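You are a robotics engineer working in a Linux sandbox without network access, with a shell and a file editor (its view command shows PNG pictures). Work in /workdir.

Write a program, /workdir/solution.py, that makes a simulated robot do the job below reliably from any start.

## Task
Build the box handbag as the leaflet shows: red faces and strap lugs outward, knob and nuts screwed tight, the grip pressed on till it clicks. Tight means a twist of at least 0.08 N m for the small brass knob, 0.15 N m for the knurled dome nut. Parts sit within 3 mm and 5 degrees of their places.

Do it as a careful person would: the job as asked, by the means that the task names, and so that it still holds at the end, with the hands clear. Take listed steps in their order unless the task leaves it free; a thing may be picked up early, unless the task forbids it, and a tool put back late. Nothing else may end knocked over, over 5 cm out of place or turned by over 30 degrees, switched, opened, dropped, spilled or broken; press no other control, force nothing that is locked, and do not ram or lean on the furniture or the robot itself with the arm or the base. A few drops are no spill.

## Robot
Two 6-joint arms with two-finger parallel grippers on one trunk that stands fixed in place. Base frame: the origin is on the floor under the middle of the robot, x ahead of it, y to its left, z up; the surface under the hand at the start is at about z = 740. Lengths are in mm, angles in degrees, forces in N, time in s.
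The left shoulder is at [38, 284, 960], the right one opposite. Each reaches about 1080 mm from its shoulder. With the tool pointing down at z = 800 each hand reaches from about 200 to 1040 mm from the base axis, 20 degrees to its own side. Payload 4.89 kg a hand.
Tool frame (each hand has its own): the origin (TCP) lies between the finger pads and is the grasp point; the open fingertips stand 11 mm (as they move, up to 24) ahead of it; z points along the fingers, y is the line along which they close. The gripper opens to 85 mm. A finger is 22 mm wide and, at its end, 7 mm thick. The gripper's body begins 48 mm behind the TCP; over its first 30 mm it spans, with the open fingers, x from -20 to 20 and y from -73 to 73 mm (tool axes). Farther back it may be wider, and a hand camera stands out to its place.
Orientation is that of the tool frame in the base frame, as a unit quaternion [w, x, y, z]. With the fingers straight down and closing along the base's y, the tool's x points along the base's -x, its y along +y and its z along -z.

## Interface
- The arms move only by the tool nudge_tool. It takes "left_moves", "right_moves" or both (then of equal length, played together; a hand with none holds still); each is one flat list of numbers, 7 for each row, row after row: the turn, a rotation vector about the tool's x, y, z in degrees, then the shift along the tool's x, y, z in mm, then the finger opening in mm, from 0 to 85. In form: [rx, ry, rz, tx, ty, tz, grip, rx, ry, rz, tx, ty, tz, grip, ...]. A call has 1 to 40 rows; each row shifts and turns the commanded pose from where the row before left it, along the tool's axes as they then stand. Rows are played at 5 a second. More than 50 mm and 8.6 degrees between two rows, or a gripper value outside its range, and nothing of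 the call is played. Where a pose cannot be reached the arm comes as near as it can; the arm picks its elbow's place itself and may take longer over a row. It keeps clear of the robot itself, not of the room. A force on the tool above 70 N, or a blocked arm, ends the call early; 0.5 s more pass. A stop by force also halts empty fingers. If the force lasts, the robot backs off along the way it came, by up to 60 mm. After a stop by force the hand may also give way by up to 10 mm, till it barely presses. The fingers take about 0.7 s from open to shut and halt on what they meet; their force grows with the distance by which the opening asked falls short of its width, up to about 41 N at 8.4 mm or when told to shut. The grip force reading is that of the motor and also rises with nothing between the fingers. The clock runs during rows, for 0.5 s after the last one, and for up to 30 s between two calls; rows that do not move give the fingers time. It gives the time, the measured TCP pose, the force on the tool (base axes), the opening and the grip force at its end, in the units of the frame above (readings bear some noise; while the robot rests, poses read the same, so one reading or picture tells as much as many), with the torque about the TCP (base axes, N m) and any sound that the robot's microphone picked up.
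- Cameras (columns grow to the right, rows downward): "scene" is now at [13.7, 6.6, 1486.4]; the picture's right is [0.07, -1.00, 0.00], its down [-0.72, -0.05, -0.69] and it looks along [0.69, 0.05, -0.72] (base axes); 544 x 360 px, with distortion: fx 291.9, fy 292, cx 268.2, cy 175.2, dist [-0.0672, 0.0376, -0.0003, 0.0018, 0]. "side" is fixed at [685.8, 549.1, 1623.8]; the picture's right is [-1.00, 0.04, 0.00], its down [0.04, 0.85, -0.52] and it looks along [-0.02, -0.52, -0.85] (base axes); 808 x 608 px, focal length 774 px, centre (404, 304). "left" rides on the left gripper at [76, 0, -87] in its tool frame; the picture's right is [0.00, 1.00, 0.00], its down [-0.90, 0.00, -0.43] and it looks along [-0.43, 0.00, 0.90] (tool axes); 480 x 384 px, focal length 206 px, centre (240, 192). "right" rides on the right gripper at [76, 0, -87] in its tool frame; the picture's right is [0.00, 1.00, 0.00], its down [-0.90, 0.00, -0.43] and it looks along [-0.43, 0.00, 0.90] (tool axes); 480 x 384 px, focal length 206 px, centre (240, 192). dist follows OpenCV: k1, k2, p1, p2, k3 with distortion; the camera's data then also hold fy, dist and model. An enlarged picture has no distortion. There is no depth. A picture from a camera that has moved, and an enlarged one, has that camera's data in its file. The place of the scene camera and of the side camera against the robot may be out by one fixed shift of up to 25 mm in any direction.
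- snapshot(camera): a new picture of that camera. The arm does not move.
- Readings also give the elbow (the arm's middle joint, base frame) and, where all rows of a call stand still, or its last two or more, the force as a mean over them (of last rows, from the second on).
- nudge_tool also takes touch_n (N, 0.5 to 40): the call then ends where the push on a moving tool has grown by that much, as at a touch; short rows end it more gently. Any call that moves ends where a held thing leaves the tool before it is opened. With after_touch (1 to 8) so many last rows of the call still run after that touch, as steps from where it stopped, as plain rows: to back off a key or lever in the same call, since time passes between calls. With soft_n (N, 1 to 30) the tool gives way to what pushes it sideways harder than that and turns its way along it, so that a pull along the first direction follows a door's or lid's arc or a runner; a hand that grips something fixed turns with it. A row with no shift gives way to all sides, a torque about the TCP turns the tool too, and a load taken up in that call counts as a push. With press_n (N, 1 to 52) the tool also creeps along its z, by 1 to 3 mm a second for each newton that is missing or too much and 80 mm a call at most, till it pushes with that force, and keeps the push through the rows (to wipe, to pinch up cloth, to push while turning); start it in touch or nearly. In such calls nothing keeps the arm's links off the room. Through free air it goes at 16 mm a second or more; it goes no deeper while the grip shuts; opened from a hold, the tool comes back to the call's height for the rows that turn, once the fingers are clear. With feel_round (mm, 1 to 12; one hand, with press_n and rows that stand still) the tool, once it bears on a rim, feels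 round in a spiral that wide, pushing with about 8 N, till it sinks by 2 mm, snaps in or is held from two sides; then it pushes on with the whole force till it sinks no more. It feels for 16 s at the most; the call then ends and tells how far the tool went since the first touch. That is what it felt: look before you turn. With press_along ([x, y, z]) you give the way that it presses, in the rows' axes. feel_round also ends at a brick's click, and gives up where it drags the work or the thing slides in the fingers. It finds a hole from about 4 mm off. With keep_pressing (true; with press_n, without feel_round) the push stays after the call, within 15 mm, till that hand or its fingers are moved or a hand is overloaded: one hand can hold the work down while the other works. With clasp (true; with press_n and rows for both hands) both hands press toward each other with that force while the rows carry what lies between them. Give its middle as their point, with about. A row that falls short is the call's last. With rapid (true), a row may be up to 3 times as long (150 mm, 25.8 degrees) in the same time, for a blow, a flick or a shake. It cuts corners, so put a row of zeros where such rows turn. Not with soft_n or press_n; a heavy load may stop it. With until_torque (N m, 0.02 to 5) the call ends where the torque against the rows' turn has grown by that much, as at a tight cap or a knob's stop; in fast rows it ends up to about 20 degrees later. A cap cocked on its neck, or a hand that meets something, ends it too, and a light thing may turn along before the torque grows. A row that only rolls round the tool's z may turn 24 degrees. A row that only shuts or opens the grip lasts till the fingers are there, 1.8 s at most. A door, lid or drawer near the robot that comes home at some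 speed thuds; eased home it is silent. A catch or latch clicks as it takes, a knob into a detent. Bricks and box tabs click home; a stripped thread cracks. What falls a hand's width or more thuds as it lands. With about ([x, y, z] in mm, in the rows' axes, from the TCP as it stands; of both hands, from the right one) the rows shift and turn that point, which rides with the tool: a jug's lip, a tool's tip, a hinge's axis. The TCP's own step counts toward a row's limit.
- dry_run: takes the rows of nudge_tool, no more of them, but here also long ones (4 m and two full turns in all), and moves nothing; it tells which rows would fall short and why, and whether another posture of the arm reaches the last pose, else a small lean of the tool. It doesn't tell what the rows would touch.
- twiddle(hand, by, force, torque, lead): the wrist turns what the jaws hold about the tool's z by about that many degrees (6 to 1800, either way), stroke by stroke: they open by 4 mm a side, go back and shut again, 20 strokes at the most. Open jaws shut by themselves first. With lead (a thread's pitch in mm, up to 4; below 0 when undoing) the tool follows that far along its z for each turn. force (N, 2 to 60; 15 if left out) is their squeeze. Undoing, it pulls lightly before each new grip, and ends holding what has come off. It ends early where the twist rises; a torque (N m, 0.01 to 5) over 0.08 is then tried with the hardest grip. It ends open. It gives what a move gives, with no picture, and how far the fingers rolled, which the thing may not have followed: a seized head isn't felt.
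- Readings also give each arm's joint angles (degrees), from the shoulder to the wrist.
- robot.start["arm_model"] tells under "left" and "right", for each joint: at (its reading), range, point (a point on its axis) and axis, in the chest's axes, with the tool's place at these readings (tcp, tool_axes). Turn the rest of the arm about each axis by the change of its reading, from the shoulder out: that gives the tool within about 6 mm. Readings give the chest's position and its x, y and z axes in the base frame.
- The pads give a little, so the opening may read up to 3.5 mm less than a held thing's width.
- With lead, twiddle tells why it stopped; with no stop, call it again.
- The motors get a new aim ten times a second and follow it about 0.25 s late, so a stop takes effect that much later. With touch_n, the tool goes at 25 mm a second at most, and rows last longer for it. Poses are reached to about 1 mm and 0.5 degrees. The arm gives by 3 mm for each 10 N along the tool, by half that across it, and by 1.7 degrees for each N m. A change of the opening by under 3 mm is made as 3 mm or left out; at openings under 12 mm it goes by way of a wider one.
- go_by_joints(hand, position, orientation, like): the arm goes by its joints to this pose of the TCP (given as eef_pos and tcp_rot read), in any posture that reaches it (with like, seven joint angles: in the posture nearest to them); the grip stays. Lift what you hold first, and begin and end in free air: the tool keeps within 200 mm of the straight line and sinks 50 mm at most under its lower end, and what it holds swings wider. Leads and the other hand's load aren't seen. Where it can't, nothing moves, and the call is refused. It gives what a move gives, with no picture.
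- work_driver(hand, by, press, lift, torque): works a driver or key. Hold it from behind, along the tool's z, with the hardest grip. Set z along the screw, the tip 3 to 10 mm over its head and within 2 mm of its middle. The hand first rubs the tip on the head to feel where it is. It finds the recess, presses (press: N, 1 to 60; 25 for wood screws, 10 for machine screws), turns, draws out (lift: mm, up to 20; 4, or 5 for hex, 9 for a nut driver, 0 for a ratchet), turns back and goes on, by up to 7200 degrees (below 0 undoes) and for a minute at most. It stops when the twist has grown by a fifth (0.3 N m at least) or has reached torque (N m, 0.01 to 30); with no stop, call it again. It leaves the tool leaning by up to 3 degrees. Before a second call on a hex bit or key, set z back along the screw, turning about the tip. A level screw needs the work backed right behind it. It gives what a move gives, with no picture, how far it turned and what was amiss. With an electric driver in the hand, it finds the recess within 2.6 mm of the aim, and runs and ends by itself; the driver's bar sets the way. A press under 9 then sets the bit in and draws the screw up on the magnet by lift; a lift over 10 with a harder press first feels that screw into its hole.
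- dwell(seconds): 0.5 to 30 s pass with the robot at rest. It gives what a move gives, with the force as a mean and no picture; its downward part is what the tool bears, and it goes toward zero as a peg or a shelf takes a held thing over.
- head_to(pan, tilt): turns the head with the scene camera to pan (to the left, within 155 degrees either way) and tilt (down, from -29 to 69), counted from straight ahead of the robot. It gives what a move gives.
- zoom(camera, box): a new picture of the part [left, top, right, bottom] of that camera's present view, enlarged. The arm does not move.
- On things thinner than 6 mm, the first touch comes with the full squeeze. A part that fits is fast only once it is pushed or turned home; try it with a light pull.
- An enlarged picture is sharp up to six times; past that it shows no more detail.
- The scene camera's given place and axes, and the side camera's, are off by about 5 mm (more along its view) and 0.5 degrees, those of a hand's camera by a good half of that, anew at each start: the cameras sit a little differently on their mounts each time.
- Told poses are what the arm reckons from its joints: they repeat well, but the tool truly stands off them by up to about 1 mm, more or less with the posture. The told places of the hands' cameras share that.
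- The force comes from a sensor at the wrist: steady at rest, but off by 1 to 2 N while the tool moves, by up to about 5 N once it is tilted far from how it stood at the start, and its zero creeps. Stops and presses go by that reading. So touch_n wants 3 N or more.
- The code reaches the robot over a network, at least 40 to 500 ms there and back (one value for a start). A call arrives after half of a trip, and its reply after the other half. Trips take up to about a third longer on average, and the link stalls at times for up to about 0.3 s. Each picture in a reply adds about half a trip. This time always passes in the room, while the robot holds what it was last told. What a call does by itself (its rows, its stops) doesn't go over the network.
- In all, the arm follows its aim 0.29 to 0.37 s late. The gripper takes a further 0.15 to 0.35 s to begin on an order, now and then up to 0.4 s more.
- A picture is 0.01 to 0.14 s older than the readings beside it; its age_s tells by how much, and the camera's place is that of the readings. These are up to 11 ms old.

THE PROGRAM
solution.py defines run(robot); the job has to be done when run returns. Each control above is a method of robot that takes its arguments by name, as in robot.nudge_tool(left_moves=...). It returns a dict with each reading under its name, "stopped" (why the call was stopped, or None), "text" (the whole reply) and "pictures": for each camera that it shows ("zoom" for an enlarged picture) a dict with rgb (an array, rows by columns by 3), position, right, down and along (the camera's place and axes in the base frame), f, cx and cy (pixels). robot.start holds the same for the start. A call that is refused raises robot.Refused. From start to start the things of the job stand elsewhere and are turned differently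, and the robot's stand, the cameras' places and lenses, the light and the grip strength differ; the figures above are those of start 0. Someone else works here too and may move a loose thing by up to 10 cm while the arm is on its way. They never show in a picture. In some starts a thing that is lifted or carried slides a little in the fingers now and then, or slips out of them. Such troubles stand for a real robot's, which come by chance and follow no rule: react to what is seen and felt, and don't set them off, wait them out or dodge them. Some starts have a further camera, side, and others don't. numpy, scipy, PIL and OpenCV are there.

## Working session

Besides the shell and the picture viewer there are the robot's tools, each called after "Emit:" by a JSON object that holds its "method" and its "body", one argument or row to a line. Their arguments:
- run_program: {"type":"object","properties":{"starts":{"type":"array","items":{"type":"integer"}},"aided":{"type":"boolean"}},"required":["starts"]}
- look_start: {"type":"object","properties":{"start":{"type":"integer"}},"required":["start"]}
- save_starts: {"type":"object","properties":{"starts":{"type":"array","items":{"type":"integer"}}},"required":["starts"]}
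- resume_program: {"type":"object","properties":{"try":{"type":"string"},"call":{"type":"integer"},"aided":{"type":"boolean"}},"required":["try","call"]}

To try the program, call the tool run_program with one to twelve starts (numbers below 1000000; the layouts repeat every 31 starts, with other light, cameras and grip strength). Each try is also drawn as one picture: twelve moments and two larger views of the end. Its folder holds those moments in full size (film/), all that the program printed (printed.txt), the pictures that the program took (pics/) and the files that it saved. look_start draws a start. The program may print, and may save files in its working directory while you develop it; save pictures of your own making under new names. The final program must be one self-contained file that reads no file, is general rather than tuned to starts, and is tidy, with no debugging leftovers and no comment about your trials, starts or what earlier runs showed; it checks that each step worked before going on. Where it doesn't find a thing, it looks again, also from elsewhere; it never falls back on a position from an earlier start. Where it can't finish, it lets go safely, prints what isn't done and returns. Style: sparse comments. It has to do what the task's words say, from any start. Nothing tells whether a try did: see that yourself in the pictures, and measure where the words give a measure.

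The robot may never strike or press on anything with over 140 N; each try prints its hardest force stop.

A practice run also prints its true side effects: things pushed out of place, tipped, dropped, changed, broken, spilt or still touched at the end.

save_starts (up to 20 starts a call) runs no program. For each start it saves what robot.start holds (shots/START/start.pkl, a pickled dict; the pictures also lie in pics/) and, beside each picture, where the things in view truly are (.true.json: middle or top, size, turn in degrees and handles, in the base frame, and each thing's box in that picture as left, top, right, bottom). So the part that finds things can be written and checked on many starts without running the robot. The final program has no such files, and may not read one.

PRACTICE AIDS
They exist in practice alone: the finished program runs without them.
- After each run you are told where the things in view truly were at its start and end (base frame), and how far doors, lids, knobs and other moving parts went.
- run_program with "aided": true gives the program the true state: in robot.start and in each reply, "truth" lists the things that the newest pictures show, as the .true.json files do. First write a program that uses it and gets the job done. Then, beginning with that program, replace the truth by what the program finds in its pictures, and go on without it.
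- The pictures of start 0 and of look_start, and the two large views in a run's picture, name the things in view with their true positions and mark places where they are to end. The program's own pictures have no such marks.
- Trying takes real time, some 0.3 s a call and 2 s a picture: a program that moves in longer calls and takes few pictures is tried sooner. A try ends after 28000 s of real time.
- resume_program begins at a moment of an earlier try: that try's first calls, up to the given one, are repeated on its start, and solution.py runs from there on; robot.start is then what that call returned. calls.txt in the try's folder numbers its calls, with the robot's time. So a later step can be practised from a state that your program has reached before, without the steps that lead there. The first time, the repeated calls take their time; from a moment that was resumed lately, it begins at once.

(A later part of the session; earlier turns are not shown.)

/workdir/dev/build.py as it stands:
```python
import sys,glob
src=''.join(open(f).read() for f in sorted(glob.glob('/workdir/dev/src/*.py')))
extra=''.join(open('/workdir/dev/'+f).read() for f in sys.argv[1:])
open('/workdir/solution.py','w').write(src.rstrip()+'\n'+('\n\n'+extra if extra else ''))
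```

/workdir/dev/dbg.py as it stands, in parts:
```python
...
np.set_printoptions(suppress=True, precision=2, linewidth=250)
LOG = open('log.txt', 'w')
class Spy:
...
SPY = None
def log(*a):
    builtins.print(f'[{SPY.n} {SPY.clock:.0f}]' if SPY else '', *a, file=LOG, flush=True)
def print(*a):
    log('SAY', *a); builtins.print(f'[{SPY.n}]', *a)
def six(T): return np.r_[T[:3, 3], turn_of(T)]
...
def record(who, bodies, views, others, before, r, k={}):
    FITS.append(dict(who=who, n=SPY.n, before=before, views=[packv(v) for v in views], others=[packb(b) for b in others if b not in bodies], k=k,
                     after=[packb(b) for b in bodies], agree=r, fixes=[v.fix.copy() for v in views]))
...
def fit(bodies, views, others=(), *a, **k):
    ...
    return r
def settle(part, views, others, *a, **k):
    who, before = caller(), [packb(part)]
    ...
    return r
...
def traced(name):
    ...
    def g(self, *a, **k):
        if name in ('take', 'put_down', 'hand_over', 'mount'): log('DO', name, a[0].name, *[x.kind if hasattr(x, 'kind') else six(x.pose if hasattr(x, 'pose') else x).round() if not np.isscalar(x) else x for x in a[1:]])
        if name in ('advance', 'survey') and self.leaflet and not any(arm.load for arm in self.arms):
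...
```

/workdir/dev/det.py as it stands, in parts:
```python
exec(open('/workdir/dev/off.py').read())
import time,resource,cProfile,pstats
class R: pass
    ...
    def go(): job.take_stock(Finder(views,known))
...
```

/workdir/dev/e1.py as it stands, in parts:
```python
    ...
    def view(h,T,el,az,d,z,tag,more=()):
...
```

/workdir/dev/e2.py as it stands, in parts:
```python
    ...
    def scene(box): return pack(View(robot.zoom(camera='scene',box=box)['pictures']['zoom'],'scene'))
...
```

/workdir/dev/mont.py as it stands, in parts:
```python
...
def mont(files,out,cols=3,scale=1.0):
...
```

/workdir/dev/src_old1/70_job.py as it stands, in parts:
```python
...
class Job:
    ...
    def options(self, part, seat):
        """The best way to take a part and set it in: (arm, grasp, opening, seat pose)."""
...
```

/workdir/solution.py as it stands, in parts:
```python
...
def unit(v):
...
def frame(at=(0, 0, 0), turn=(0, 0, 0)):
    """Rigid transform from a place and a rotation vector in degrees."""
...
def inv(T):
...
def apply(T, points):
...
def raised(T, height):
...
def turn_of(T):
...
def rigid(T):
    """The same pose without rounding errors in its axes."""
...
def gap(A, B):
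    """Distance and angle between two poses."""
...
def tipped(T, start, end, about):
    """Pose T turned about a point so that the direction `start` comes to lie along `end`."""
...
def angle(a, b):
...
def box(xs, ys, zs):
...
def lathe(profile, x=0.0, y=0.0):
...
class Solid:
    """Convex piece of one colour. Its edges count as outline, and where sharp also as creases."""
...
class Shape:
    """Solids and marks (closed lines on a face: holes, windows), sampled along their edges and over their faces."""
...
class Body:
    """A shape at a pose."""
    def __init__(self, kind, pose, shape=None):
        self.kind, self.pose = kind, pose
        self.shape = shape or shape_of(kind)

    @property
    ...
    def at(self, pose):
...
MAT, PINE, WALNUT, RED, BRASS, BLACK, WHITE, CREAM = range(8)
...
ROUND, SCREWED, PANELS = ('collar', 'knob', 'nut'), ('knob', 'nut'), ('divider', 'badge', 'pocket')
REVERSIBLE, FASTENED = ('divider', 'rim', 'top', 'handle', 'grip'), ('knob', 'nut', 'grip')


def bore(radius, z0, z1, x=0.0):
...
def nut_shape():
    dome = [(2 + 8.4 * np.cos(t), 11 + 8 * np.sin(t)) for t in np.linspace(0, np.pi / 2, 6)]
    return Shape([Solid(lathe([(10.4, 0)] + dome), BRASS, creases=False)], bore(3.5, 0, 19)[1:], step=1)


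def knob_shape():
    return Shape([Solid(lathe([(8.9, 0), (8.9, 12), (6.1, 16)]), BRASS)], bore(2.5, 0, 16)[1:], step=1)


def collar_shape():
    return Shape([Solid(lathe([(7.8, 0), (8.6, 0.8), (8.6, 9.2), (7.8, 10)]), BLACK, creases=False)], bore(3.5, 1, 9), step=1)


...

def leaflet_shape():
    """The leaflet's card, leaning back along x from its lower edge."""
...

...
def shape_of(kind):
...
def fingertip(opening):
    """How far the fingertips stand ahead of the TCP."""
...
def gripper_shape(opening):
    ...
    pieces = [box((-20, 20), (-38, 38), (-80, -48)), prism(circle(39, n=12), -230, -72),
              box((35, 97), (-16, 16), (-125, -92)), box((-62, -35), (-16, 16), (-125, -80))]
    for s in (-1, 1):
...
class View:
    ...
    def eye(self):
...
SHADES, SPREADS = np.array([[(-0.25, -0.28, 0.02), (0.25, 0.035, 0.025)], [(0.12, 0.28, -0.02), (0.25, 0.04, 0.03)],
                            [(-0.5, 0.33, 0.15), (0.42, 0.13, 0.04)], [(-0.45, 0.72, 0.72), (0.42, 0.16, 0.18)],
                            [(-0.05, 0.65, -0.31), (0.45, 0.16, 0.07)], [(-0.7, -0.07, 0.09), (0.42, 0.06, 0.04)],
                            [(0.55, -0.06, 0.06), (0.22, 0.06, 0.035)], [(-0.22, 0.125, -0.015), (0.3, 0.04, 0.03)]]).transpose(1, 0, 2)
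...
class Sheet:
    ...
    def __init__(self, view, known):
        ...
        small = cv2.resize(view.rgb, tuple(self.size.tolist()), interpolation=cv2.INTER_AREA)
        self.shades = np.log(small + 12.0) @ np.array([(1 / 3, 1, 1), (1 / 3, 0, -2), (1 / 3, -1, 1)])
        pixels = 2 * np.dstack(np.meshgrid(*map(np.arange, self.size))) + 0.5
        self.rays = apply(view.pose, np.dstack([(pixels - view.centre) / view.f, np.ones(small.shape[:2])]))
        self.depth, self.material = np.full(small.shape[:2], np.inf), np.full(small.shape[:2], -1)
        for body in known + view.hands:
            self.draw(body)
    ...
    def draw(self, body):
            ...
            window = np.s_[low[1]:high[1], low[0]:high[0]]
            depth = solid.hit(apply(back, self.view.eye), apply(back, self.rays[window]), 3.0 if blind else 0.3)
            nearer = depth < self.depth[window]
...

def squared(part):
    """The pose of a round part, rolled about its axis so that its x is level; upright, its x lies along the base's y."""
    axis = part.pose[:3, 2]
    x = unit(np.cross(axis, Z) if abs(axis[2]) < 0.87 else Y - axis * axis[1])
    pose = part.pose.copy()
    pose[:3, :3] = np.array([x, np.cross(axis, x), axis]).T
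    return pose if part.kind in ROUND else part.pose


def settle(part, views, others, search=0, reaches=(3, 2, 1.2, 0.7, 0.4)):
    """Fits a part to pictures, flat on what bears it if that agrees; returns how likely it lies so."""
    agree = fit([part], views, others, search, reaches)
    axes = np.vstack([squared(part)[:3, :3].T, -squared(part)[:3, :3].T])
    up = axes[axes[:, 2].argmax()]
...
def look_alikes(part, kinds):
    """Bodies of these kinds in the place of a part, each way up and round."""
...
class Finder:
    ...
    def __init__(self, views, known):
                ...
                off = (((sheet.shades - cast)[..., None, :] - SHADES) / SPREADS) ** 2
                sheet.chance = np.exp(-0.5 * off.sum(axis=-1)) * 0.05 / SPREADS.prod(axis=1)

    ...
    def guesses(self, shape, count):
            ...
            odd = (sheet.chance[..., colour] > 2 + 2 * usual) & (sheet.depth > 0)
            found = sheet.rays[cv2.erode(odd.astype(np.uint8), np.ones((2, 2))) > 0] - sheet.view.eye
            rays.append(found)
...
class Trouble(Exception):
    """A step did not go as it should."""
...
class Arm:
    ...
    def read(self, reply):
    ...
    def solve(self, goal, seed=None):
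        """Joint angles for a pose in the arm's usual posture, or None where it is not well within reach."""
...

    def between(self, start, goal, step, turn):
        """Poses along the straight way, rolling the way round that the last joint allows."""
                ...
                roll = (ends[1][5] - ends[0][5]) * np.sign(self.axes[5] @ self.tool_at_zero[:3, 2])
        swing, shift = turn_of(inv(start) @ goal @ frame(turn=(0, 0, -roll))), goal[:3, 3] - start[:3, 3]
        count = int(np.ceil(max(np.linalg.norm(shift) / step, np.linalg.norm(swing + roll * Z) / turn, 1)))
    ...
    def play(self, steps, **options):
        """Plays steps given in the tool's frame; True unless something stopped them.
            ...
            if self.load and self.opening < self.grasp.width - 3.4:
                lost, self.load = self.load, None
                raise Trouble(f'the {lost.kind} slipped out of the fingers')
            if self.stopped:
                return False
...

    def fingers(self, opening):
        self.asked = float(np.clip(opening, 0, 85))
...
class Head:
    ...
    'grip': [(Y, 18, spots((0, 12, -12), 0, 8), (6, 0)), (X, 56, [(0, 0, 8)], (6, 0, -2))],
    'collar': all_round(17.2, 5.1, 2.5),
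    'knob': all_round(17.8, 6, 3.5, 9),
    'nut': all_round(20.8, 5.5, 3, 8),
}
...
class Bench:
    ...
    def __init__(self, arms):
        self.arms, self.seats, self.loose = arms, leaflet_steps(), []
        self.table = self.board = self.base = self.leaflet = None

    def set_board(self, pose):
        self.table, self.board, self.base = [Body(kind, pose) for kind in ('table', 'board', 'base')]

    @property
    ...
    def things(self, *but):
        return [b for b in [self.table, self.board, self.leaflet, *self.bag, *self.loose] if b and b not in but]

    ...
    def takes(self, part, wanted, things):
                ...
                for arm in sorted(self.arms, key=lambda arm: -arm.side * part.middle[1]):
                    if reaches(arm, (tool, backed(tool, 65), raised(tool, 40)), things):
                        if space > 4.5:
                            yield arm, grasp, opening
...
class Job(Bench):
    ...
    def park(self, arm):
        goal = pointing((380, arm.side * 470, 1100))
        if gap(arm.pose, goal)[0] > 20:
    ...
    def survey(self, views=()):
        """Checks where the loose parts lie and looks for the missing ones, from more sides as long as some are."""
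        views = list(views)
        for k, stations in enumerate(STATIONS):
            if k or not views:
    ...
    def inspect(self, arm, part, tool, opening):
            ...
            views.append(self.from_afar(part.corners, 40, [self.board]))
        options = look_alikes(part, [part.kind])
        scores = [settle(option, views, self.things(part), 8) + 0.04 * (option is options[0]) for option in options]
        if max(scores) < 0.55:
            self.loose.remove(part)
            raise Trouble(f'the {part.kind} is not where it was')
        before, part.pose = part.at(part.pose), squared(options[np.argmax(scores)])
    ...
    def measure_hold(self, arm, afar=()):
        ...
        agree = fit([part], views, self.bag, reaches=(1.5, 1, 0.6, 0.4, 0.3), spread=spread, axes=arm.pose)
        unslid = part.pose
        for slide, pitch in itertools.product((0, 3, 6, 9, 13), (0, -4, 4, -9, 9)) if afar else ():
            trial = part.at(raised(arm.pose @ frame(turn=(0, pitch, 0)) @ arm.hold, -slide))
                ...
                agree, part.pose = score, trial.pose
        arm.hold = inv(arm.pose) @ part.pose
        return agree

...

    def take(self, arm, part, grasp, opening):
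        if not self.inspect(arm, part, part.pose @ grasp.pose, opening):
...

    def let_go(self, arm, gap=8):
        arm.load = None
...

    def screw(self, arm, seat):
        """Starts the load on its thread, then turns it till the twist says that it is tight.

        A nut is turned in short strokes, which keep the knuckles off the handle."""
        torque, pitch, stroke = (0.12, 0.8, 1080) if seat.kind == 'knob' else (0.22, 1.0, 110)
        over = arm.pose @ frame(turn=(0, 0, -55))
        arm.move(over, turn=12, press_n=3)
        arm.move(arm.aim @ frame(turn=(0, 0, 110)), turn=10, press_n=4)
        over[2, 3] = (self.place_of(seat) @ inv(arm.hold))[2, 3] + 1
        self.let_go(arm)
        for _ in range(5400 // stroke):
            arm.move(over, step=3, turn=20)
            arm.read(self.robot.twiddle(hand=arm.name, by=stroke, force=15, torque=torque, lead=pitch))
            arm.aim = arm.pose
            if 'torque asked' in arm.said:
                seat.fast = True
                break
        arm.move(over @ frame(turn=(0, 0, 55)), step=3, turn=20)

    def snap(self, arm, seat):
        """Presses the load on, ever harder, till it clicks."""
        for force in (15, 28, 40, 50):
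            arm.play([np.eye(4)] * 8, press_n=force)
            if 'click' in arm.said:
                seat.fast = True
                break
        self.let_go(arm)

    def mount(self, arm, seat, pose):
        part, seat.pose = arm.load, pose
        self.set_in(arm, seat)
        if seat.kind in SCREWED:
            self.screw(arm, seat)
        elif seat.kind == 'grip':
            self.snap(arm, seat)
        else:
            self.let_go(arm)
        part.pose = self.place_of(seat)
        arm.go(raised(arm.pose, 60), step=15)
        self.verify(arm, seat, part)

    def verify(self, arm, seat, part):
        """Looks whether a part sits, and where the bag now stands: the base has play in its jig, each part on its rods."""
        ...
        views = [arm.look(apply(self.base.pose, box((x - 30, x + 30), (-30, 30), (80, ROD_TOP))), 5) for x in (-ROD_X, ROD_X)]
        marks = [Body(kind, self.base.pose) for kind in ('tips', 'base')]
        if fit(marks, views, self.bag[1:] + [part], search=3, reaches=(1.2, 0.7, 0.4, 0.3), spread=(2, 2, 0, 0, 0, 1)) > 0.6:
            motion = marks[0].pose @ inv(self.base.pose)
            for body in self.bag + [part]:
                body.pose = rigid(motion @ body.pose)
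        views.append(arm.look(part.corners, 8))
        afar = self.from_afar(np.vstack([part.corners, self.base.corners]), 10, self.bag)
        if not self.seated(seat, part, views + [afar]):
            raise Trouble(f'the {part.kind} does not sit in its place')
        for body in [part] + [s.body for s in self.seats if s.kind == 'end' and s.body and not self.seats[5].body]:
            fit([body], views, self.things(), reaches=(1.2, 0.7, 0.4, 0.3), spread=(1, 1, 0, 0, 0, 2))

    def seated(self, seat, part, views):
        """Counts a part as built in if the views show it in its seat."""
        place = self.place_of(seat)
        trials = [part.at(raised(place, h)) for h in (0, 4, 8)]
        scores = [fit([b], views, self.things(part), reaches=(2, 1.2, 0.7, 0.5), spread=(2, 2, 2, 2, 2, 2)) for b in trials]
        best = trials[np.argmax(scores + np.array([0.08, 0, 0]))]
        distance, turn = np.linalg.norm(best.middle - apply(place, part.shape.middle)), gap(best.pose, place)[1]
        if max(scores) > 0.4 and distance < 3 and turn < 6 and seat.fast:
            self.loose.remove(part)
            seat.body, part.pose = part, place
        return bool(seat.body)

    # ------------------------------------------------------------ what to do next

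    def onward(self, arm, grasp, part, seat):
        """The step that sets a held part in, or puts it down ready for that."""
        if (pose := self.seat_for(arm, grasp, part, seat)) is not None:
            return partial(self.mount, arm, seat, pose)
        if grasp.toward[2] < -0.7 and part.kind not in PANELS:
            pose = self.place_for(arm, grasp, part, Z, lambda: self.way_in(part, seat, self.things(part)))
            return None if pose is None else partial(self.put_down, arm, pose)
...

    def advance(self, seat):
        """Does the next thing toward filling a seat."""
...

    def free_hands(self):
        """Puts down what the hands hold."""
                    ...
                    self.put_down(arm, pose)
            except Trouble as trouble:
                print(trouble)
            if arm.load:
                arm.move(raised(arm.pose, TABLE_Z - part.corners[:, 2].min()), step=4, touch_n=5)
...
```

```bash
cd /workdir; python3 - <<'P'
import sys; sys.path.insert(0,'dev')
from mont import mont
import cv2,glob
ims=[]
for s in (6,7,10,13,16,18):
    f=glob.glob(f'shots/{s}/pics/*scene.png')[0]
    ims.append(cv2.imread(f)[...,::-1].copy())
mont(ims,'pics/m.png',3,1.0)
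P
```

```text
(no output)
```

View /workdir/pics/m.png

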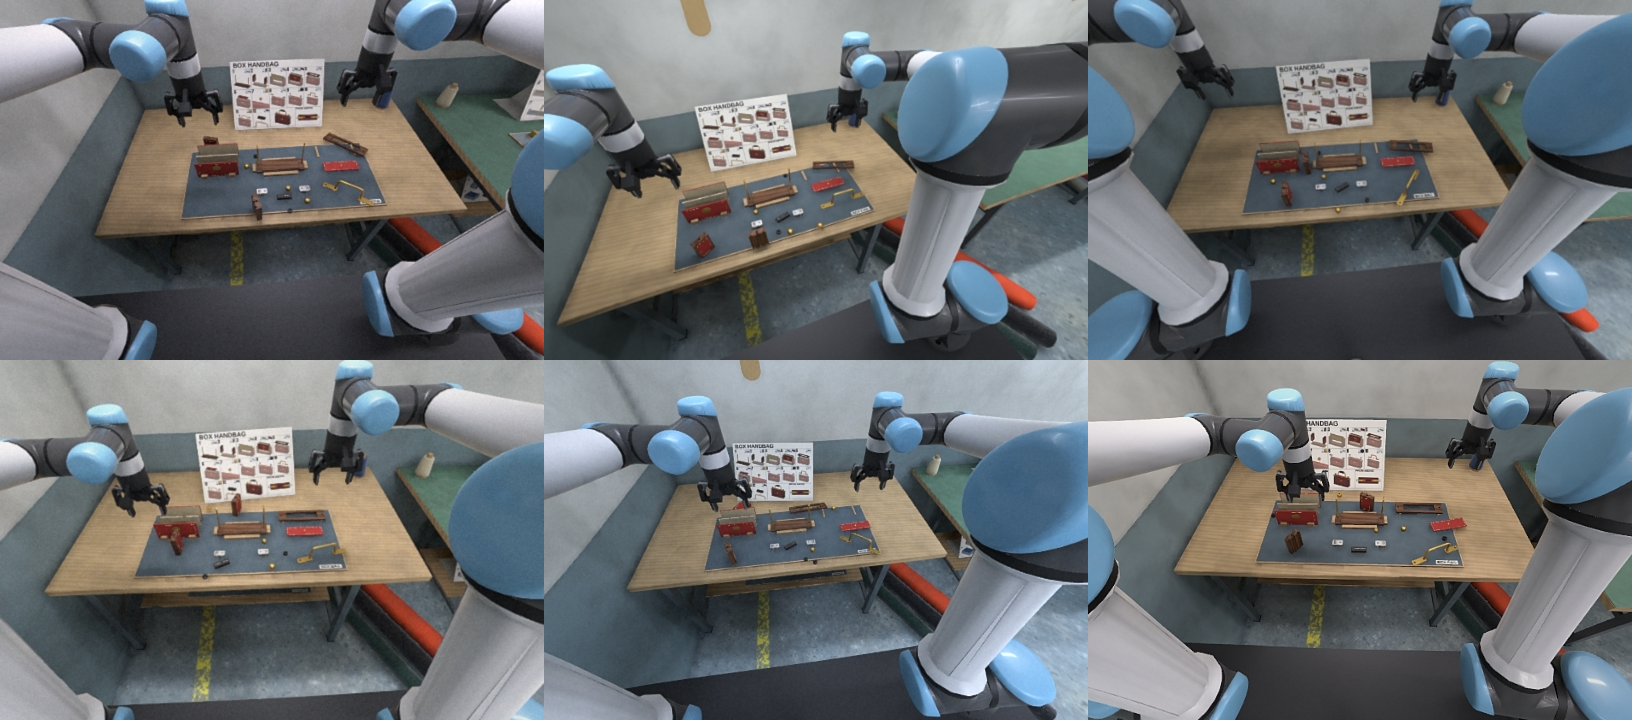

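```bash
cd /workdir; cp -r dev/src dev/src_021; cat > dev/ed.py <<'P'
def sub(name, old, new, count=1):
    f = '/workdir/dev/' + name
    s = open(f).read()
    assert s.count(old) >= 1, ('MISSING', name, old[:70])
    assert count != 1 or s.count(old) == 1, ('MANY', name, old[:70])
    open(f, 'w').write(s.replace(old, new))
def between(name, start, end, new):
    f = '/workdir/dev/' + name
    s = open(f).read()
    i = s.index(start); j = s.index(end, i) if end else len(s)
    open(f, 'w').write(s[:i] + new + s[j:])
G, S, V, F, A, P, J = ['src/' + n + '.py' for n in ('10_geometry', '20_shapes', '30_vision', '40_finding', '50_arm', '60_planning', '70_job')]
P
python3 - <<'E'
exec(open('/workdir/dev/ed.py').read())
# shapes
sub(S, "dome = [(2 + 8.4 * np.cos(t), 11 + 8 * np.sin(t))", "dome = [(0.8 + 9.75 * np.cos(t), 11 + 8 * np.sin(t))")
sub(S, "lathe([(10.4, 0)] + dome)", "lathe([(10.55, 0)] + dome)")
sub(S, "lathe([(8.9, 0), (8.9, 12), (6.1, 16)])", "lathe([(9, 0), (9, 12), (6.1, 16)])")
sub(S, """    return Shape([Solid(lathe([(7.8, 0), (8.6, 0.8), (8.6, 9.2), (7.8, 10)]), BLACK, creases=False)], bore(3.5, 1, 9), step=1)""",
"""    profile = [(8.25, 0), (9.05, 0.8), (9.05, 9.2), (8.25, 10)]
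    return Shape([Solid(lathe(profile), BLACK, creases=False)], bore(4.6, 0, 10), step=1)""")
sub(S, "box((35, 97), (-16, 16), (-125, -92))", "box((35, 99), (-18, 18), (-125, -80))")
sub(S, '''def leaflet_shape():''', '''def walls_shape():
    """The walls beside and behind the table, in the board's frame."""
    pieces = [box((680, 800), (-600, 700), (-60, 800)), box((-700, 800), (-640, -520), (-60, 800))]
    return Shape([Solid(p, WHITE, seen=False) for p in pieces])


def leaflet_shape():''')
sub(S, "REVERSIBLE, FASTENED = ('divider', 'rim', 'top', 'handle', 'grip'), ('knob', 'nut', 'grip')",
 "REVERSIBLE, FASTENED = ('divider', 'rim', 'top', 'handle', 'grip'), ('knob', 'nut', 'grip')\nINVERTIBLE = ('divider', 'rim', 'lug', 'collar')")
sub(P, "all_round(17.2, 5.1, 2.5)", "all_round(17.5, 5.1, 2.5)")
sub(P, "all_round(17.8, 6, 3.5, 9)", "all_round(17.6, 6, 3.5, 9)")
sub(P, "all_round(20.8, 5.5, 3, 8)", "all_round(20.6, 5.5, 3, 8)")
# finding
between(F, "def squared(part):", "def settle(", '''def squared(part):
    """The plainest of a part's poses that look the same: top up, and a round part's x level or along the base's y."""
    pose, middle = part.pose.copy(), frame(part.shape.middle)
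    if pose[2, 2] < -0.8 and part.kind in INVERTIBLE + ('end',):
        pose = pose @ middle @ frame(turn=(180, 0, 0)) @ inv(middle)
    if part.kind in ROUND:
        axis = pose[:3, 2].copy()
        x = unit(np.cross(axis, Z) if abs(axis[2]) < 0.87 else Y - axis * axis[1])
        pose[:3, :3] = np.array([x, np.cross(axis, x), axis]).T
    return pose


''')
sub(F, """        self.shades = np.log(small + 12.0) @ np.array([(1 / 3, 1, 1), (1 / 3, 0, -2), (1 / 3, -1, 1)])
""", """        self.shades = np.float32(np.log(small + 12.0) @ np.array([(1 / 3, 1, 1), (1 / 3, 0, -2), (1 / 3, -1, 1)]))
""")
sub(F, """        self.rays = apply(view.pose, np.dstack([(pixels - view.centre) / view.f, np.ones(small.shape[:2])]))
        self.depth, self.material = np.full(small.shape[:2], np.inf), np.full(small.shape[:2], -1)
""", """        self.rays = np.float32(np.dstack([(pixels - view.centre) / view.f, np.ones(small.shape[:2])]) @ view.pose[:3, :3].T)
        self.depth, self.material = np.full(small.shape[:2], np.inf, np.float32), np.full(small.shape[:2], -1, np.int8)
""")
sub(F, "apply(back, self.rays[window])", "apply(back, self.view.eye + self.rays[window])")
sub(F, "np.ones((2, 2))) > 0] - sheet.view.eye", "np.ones((2, 2))) > 0]")
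sub(F, "sheet.chance = np.exp(-0.5 * off.sum(axis=-1)) * 0.05 / SPREADS.prod(axis=1)", "sheet.chance = np.float32(np.exp(-0.5 * off.sum(axis=-1)) * 0.05 / SPREADS.prod(axis=1))")
# slips
sub(G, """        self.kind, self.pose = kind, pose
        self.shape = shape or shape_of(kind)
""", """        self.kind, self.pose, self.lost = kind, pose, False
        self.shape = shape or shape_of(kind)
""")
sub(A, """                lost, self.load = self.load, None
                raise Trouble(f'the {lost.kind} slipped out of the fingers')
""", """                part, self.load.lost, self.load = self.load, True, None
                raise Trouble(f'the {part.kind} slipped out of the fingers')
""")
sub(A, """    def fingers(self, opening):""", """    def roll(self, turn):
        count = int(np.ceil(abs(turn) / 20))
        self.play([frame(turn=(0, 0, turn / max(count, 1)))] * count)

    def fingers(self, opening):""")
# planning
sub(P, """        self.table = self.board = self.base = self.leaflet = None

    def set_board(self, pose):
        self.table, self.board, self.base = [Body(kind, pose) for kind in ('table', 'board', 'base')]
""", """        self.walls = self.table = self.board = self.base = self.leaflet = None
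        self.failed = []

    def set_board(self, pose):
        self.walls, self.table, self.board, self.base = [Body(kind, pose) for kind in ('walls', 'table', 'board', 'base')]
""")
sub(P, "[self.table, self.board, self.leaflet, *self.bag, *self.loose] if b and b not in but]", "[self.walls, self.table, self.board, self.leaflet, *self.bag, *self.loose] if b and b not in but]")
sub(P, """                    if reaches(arm, (tool, backed(tool, 65), raised(tool, 40)), things):
                        if space > 4.5:""", """                    failures = sum(by is arm and np.less(gap(T, tool), (25, 20)).all() for by, T in self.failed)
                    if failures < 2 and reaches(arm, (tool, backed(tool, 65), raised(tool, 40)), things):
                        if space > 4.5:""")
# job
sub(J, "arm.side * 470", "arm.side * 410")
sub(J, """        views = list(views)
        for k, stations""", """        views, self.loose = list(views), [part for part in self.loose if not part.lost]
        for k, stations""")
sub(J, """        options = look_alikes(part, [part.kind])
        scores = [settle(option, views, self.things(part), 8) + 0.04 * (option is options[0]) for option in options]
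        if max(scores) < 0.55:
            self.loose.remove(part)
""", """        options = look_alikes(part, [part.kind])[:1 if part.kind in PANELS + ('top',) else None]
        scores = [settle(option, views, self.things(part), 8) + 0.08 * (option is options[0]) for option in options]
        if max(scores) < 0.58:
            part.lost = True
""")
between(J, "        unslid = part.pose\n", "        arm.hold = inv(arm.pose) @ part.pose\n        return agree", '''        unslid = part.at(part.pose)
        for slide, pitch in itertools.product((0, 3, 6, 9, 13), (0, -4, 4, -9, 9)) if afar and part.shape.radius > 25 else ():
            trial = part.at(raised(arm.pose @ frame(turn=(0, pitch, 0)) @ arm.hold, -slide))
            score = refit(trial, views, self.bag, arm.pose)
            if score > agree + 0.04 and (unslid.corners - trial.corners)[:, 2].max() > 3:
                agree, part.pose = score, trial.pose
''')
between(J, "    def take(self, arm", "    def let_go(", '''    def take(self, arm, part, grasp, opening, lift=30):
        self.failed.append((arm, part.pose @ grasp.pose))
        if not self.inspect(arm, part, part.pose @ grasp.pose, opening):
            raise Rethink
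        self.close_on(arm, part, grasp)
        self.failed.pop()
        self.measure_hold(arm)
        arm.go(raised(arm.pose, lift), step=12)

''')
between(J, "    def screw(self, arm, seat):", "    def verify(", '''    def screw(self, arm, seat):
        """Starts the load on its thread, then turns it till the twist says twice that it is tight.

        A nut is turned in short strokes, which keep the knuckles off the handle."""
        torque, pitch, stroke = (0.12, 0.8, 360) if seat.kind == 'knob' else (0.22, 1.0, 110)
        axis, upright = frame(arm.hold[:3, 3]), tipped(arm.pose, arm.pose[:3, 2], -Z, arm.pose[:3, 3])
        arm.load = None
        for turn, count, force in ((-8, 7, 3), (8, 14, 4)):
            arm.play([axis @ frame(turn=(0, 0, turn)) @ inv(axis)] * count, press_n=force)
        upright[:3, 3] = (*(arm.pose @ axis)[:2, 3], self.place_of(seat)[2, 3] + 3 + fingertip(arm.grasp.width))
        self.let_go(arm)
        stops = 0
        for _ in range(4400 // stroke):
            arm.roll_to(upright @ frame(turn=(0, 0, -55)))
            arm.read(self.robot.twiddle(hand=arm.name, by=stroke, force=15, torque=torque, lead=pitch))
            arm.aim, stops = arm.pose, (stops + 1) * ('torque asked' in arm.said)
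            if stops == 2 or 'on nothing' in arm.said:
                break
        seat.fast = stops == 2
        arm.roll_to(upright)

    def snap(self, arm, seat):
        """Presses the load on, ever harder, till it clicks; with the fingertips from above if the pads slide on it."""
        def press(forces):
            start = arm.pose[2, 3]
            for force in forces:
                if not seat.fast and start - arm.pose[2, 3] < 6:
                    arm.play([np.eye(4)] * 6, press_n=force)
                    seat.fast = 'snap' in arm.said or 'click' in arm.said

        arm.load = None
        press((15, 21, 26, 31, 36))
        if not seat.fast:
            self.let_go(arm)
            arm.go(raised(arm.pose, 35), step=10)
            arm.fingers(0)
            arm.move(raised(arm.pose, -30), step=2, rest=0, touch_n=5)
            press((25, 35, 45, 52))
            arm.go(raised(arm.pose, 10), step=5)

    def fasten(self, arm, seat):
        """Screws or presses the load home if it needs that, lets it go and checks it."""
        part = arm.load
        try:
            if seat.kind in SCREWED:
                self.screw(arm, seat)
            elif seat.kind == 'grip':
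                self.snap(arm, seat)
        finally:
            self.let_go(arm)
        part.pose = self.place_of(seat)
        arm.go(raised(arm.pose, 60), step=15)
        self.verify(arm, seat, part)

    def mount(self, arm, seat, pose):
        seat.pose = pose
        self.set_in(arm, seat)
        self.fasten(arm, seat)

''')
between(A, "    def roll(self, turn):", "    def fingers(", '''    def roll_to(self, goal):
        """Goes to a pose that differs from the present one by little but a roll."""
        roll = self.roll_between(self.aim, goal)
        count = max(1, int(np.ceil(abs(roll) / 20)))
        self.play([frame(turn=(0, 0, roll / count))] * count)
        self.move(goal, step=3)

''')
between(A, "    def between(self, start", "        swing, shift = turn_of(", '''    def roll_between(self, start, goal):
        """The roll from one pose to another, the way round that the last joint allows."""
        ends = [self.solve(T, self.joints) for T in (start, goal)] if gap(start, goal)[1] > 8 else [None]
        if any(end is None for end in ends):
            return 0.0
        return (ends[1][5] - ends[0][5]) * np.sign(self.axes[5] @ self.tool_at_zero[:3, 2])

    def between(self, start, goal, step, turn):
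        """Poses along the straight way."""
        roll = self.roll_between(start, goal)
''')
sub(J, """        marks = [Body(kind, self.base.pose) for kind in ('tips', 'base')]
        if fit(marks, views, self.bag[1:] + [part], search=3, reaches=(1.2, 0.7, 0.4, 0.3), spread=(2, 2, 0, 0, 0, 1)) > 0.6:
            motion = marks[0].pose @ inv(self.base.pose)
            for body in self.bag + [part]:
                body.pose = rigid(motion @ body.pose)
        views.append(arm.look(part.corners, 8))
""", """        views.append(arm.look(part.corners, 8))
        for guides in ([self.base, Body('tips', self.base.pose)], self.bag):
            marks, others = [b.at(b.pose) for b in guides], [b for b in self.bag if b not in guides] + [part]
            if fit(marks, views, others, search=3, reaches=(1.2, 0.7, 0.4, 0.3), spread=(2, 2, 0, 0, 0, 1)) > 0.55:
                motion = marks[0].pose @ inv(self.base.pose)
                for body in self.bag + [part]:
                    body.pose = rigid(motion @ body.pose)
                break
""")
between(J, "    def seated(self, seat, part, views):", "    # ------------------------------------------------------------ what to do next", '''    def seated(self, seat, part, views):
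        """Counts a part as built in if the views show it in its seat."""
        trials = [part.at(raised(self.place_of(seat), h)) for h in (0, 4, 8)]
        scores = [fit([b], views, self.things(part), reaches=(2, 1.2, 0.7, 0.5), spread=(2, 2, 2, 2, 2, 2)) for b in trials]
        if max(scores) > 0.4 and self.sits(trials[np.argmax(scores + np.array([0.08, 0, 0]))], seat, 2.8, 6) and seat.fast:
            self.count_in(part, seat)
        return bool(seat.body)

    def sits(self, part, seat, height, turn):
        """Whether a part stands over its seat, no higher and no more turned than that."""
        offset = inv(self.place_of(seat) @ inv(seat.pose)) @ part.pose
        middle = apply(offset, part.shape.middle) - apply(seat.pose, part.shape.middle)
        turned = angle(offset[:3, 2], Z) if part.kind in ROUND else min(gap(offset, pose)[1] for pose in seat.poses)
        return np.hypot(*middle[:2]) < 3.5 and -3 < middle[2] < height and turned < turn

    def count_in(self, part, seat):
        self.loose.remove(part)
        seat.body, part.pose = part, self.place_of(seat)

''')
between(J, "    def advance(self, seat):", "    def free_hands(", '''    def refasten(self, part, seat):
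        """Steps for a part that has caught on its seat: lifting it would lift the bag."""
        for arm, grasp, opening in self.takes(part, lambda g: g.upright and abs(g.pose[1, 1]) > 0.99, self.things(part)):
            if abs(arm.solve(part.pose @ grasp.pose)[5]) < 110:
                return [partial(self.take, arm, part, grasp, opening, 0), partial(self.fasten, arm, seat)]
        return None

    def advance(self, seat):
        """Does the next thing toward filling a seat."""
        parts = sorted((p for p in self.loose if p.kind == seat.kind), key=lambda p: gap(p.pose, self.place_of(seat))[0])
        if not parts:
            raise Trouble(f'the {seat.kind} was not found')
        if seat.fast and self.sits(parts[0], seat, 2, 5):
            return self.count_in(parts[0], seat)
        plans = itertools.chain((self.plan(p, seat, self.things(p)) for p in parts if not self.burdens(p)),
                                (self.clear_way(p, seat) for p in parts))
        if seat.kind in FASTENED and self.sits(parts[0], seat, seat.entry + 2, 20):
            plans = [self.refasten(parts[0], seat)]
        steps = next(filter(None, plans), None)
        if not steps:
            raise Trouble(f'found no way to take the {seat.kind}')
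        for step in steps:
            step()

''')
sub(J, """                except Trouble as trouble:
                    print(trouble)
                    lost = True""", """                except (Trouble, self.robot.Refused) as trouble:
                    print(trouble)
                    lost = True""")
# debug: caps and wall clock
sub('dbg.py', "builtins.print(f'[{SPY.n} {SPY.clock:.0f}]' if SPY else '', *a", "builtins.print(f'[{SPY.n} {SPY.clock:.0f} w{time.time() - T0:.0f} c{time.process_time():.0f}]' if SPY else '', *a")
sub('dbg.py', "LOG = open('log.txt', 'w')", "LOG = open('log.txt', 'w'); T0 = time.time(); SAID = []")
sub('dbg.py', "    log('SAY', *a); builtins.print(f'[{SPY.n}]', *a)", "    log('SAY', *a); builtins.print(f'[{SPY.n}]', *a); SAID.append(str(a[0]))\n    if len(SAID) > 14 or SAID.count(SAID[-1]) > 3 and 'slipped' not in SAID[-1] or SPY.clock > 4500: raise RuntimeError('debug cap')")
sub('dbg.py', "if b not in bodies], k=k", "if b not in bodies and b.kind != 'walls'], k=k")
sub('dbg.py', "if name in ('take', 'put_down', 'hand_over', 'mount')", "if name in ('take', 'put_down', 'hand_over', 'mount')")
E
export OMP_NUM_THREADS=1 OPENBLAS_NUM_THREADS=1; python3 dev/build.py dbg.py; python3 -m py_compile solution.py; (python3 dev/det.py 021_start3 021_start5 & python3 dev/det.py 021_start0 021_start16; wait)
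```

```text
021_start3 93s 319 MB missing ['collar'] 
021_start0 99s 319 MB missing [] 
021_start5 75s 321 MB missing [] rim[888, -309, 756]t20 lug[649, 80, 759]t0
021_start16 75s 324 MB missing [] end[951, 254, 750]t90
```

```bash
cd /workdir; free -m; ls runs/021_start3 runs/021_start3/film | head -40; du -sh runs; df -h /workdir | tail -1; grep -h "seated True" runs/021_start[038]/log.txt | cut -c1-170 | sed -n '1,60p' | grep -v "^$" | awk 'NR%1==0' | head -40
```

```text
               total        used        free      shared  buff/cache   available
Mem:            3984         333        3538          13         339        3651
Swap:              0           0           0
runs/021_start3:
calls.txt
film
film.png
fits.pkl
log.txt
pics
printed.txt
solution.py
start.pkl
states.pkl

runs/021_start3/film:
00_0s.png
01_43s.png
02_99s.png
03_238s.png
04_367s.png
05_568s.png
06_858s.png
07_1069s.png
08_1319s.png
09_1823s.png
10_2245s.png
11_2735s.png
1.5G	runs
/dev/vda        252G  3.0G   79G   4% /
[100 140] seated True TRUTH [([769.0, 87.0, 806.0], 90.0, 0), ([666.0, 330.0, 790.0], 149.0, 0)]
[172 284] seated True TRUTH [([770.0, 89.0, 806.0], 90.0, 0), ([770.0, -87.0, 806.0], -90.0, 0)]
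[198 333] seated True TRUTH [([770.0, 2.0, 804.0], -90.0, 0)]
[264 473] seated True TRUTH [([749.0, 2.0, 808.0], -90.0, 0)]
[305 552] seated True TRUTH [([791.0, 1.0, 808.0], 90.0, 0)]
[336 616] seated True TRUTH [([769.0, 1.0, 851.0], -90.0, 0)]
[375 695] seated True TRUTH [([769.0, 1.0, 858.0], -90.0, 0)]
[405 893] seated True TRUTH [([769.0, 1.0, 868.0], 50.0, 0)]
[435 949] seated True TRUTH [([769.0, 100.0, 857.0], 90.0, 0), ([650.0, -81.0, 759.0], -90.0, 0)]
[464 1004] seated True TRUTH [([769.0, 100.0, 857.0], 90.0, 0), ([770.0, -98.0, 857.0], -89.0, 0)]
[508 1083] seated True TRUTH [([769.0, 89.0, 864.0], 106.0, 0), ([548.0, -168.0, 745.0], -53.0, 0)]
[574 1198] seated True TRUTH [([769.0, 90.0, 864.0], 106.0, 0), ([769.0, -87.0, 864.0], 38.0, 0)]
[597 1241] seated True TRUTH [([769.0, 2.0, 899.0], -90.0, 0)]
[802 1739] seated True TRUTH [([679.0, 275.0, 759.0], -151.0, 90), ([769.0, 89.0, 882.0], -43.0, 0)]
[894 2075] seated True TRUTH [([770.0, -88.0, 882.0], -107.0, 0), ([770.0, 88.0, 882.0], -43.0, 0)]
[133 241] seated True TRUTH [([620.0, 383.0, 790.0], -11.0, 0), ([719.0, 138.0, 806.0], 90.0, 0)]
[158 303] seated True TRUTH [([721.0, -38.0, 806.0], -90.0, 0), ([719.0, 139.0, 806.0], 90.0, 0)]
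[184 359] seated True TRUTH [([719.0, 51.0, 804.0], -90.0, 0)]
[210 414] seated True TRUTH [([696.0, 51.0, 808.0], -90.0, 0)]
[236 468] seated True TRUTH [([741.0, 51.0, 808.0], 90.0, 0)]
[265 537] seated True TRUTH [([719.0, 50.0, 851.0], 91.0, 0)]
[288 590] seated True TRUTH [([720.0, 50.0, 858.0], 91.0, 0)]
[335 840] seated True TRUTH [([720.0, 50.0, 868.0], -167.0, 0)]
[372 917] seated True TRUTH [([721.0, 150.0, 857.0], 89.0, 0), ([600.0, -31.0, 759.0], -90.0, 0)]
[398 973] seated True TRUTH [([721.0, 150.0, 857.0], 89.0, 0), ([719.0, -47.0, 857.0], -90.0, 0)]
[439 1058] seated True TRUTH [([721.0, 139.0, 864.0], -37.0, 0), ([497.0, 71.0, 749.0], -100.0, 90)]
[503 1204] seated True TRUTH [([721.0, 139.0, 864.0], -37.0, 0), ([718.0, -37.0, 864.0], -151.0, 180)]
[526 1252] seated True TRUTH [([721.0, 50.0, 900.0], 89.0, 1)]
[610 1605] seated True TRUTH [([535.0, 379.0, 758.0], 117.0, 0), ([720.0, 138.0, 882.0], 23.0, 0)]
[675 1896] seated True TRUTH [([719.0, -38.0, 882.0], -73.0, 0), ([721.0, 138.0, 882.0], 23.0, 0)]
[106 163] seated True TRUTH [([617.0, 246.0, 790.0], 163.0, 0), ([720.0, 138.0, 806.0], 90.0, 0)]
[132 225] seated True TRUTH [([719.0, -38.0, 806.0], -90.0, 0), ([720.0, 138.0, 806.0], 90.0, 0)]
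[158 277] seated True TRUTH [([718.0, 50.0, 804.0], -91.0, 0)]
[234 440] seated True TRUTH [([696.0, 51.0, 808.0], -90.0, 0)]
[325 614] seated True TRUTH [([740.0, 49.0, 808.0], 90.0, 0)]
[457 858] seated True TRUTH [([719.0, 49.0, 851.0], 90.0, 180)]
[481 913] seated True TRUTH [([720.0, 49.0, 858.0], 90.0, 0)]
```

```bash
cd /workdir; dev/brief.sh 021_start8 200 | sed -n '14,40p' | grep -v "badge:"
```

```text
[234 440] pocket: takeL i:T h0.82(1.6,0,0,0,0.2)
[244 461] !! the pocket slipped out of the fingers
[244 461] survey:
[282 508] STOCK FIT138 17s missing [] handle[624,-210,779]t0 rim[845,-235,753]t8 top[698,-200,758]t0 grip[569,50,757]t0 lug[599,-31,759]t0 lug[599,131,759]t0 nut[513,11,759]t0 nut[528,-66,759]t0 knob[
[282 508] pocket: takeL i:T h0.85(1.4,0.1,0.4,0,0.4) mountL h0.89(0.8,-0.1,1.0,-1.3,0.4) v77.0 v77.0 v77.0 h0.87(0.9,-0.1,1.0,-1.3,0.4) v-0.5 s:T
[325 614] rim: takeR i:T h0.78(0.7,-0.3,0,-0.4,0.2) mountR
[337 648] !! the rim slipped out of the fingers
[337 648] survey:
[376 700] STOCK FIT166 4s missing [] handle[624,-210,779]t0 rim[676,51,986]t0 top[698,-200,758]t0 grip[570,48,757]t0 lug[600,-31,759]t0 lug[599,131,759]t0 nut[513,11,759]t0 nut[528,-66,759]t0 knob[659
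[376 700] rim: takeL
[380 717] !! the rim is not where it was
[380 717] survey:
[418 764] STOCK FIT169 12s missing [] handle[624,-210,779]t0 top[698,-201,758]t0 grip[571,48,757]t0 lug[599,-31,759]t0 lug[599,131,759]t0 nut[513,11,759]t0 nut[528,-66,759]t0 knob[659,129,757]t0 colla
[418 764] rim: takeL i:T h0.75(1.5,-0.2,0.9,-0.6,0.2) mountL h0.79(1.4,-0.5,0.9,-1.2,0.2) v18.1 v20.9 v18.4 v18.1 v18.2 v0.7 s:T
[457 858] top: takeR i:T h0.88(-0.2,0,0.3,0,0) mountR h0.85(0.2,0,0.3,0,0) v-1.3 s:T
[481 913] knob: takeL i:T h0.66(2.2,0,-0.1,0,-0.2) put_downL
[493 946] !! the knob slipped out of the fingers
[493 946] survey:
[531 995] STOCK FIT206 2s missing [] handle[624,-210,779]t0 grip[570,48,757]t0 lug[599,-31,759]t0 lug[599,131,759]t0 nut[513,11,759]t0 nut[528,-66,759]t0 knob[603,187,788]t7 collar[680,409,754]t0 coll
[531 995] knob: takeL
[535 1012] !! the knob is not where it was
[535 1012] survey:
[573 1062] STOCK FIT213 8s missing [] handle[624,-210,779]t0 grip[570,48,757]t0 lug[599,-31,759]t0 lug[599,131,759]t0 nut[513,11,759]t0 nut[528,-66,759]t0 collar[680,409,754]t0 collar[528,-188,754]t0 
[573 1062] knob: takeL i:T h0.0(0.1,0,0.4,0,-0.5) mountL h0.79(0.2,0,1.9,-0.1,-2.6) v2.3
[596 1267] !! row 1 steps farther than a row can; nothing moved
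```

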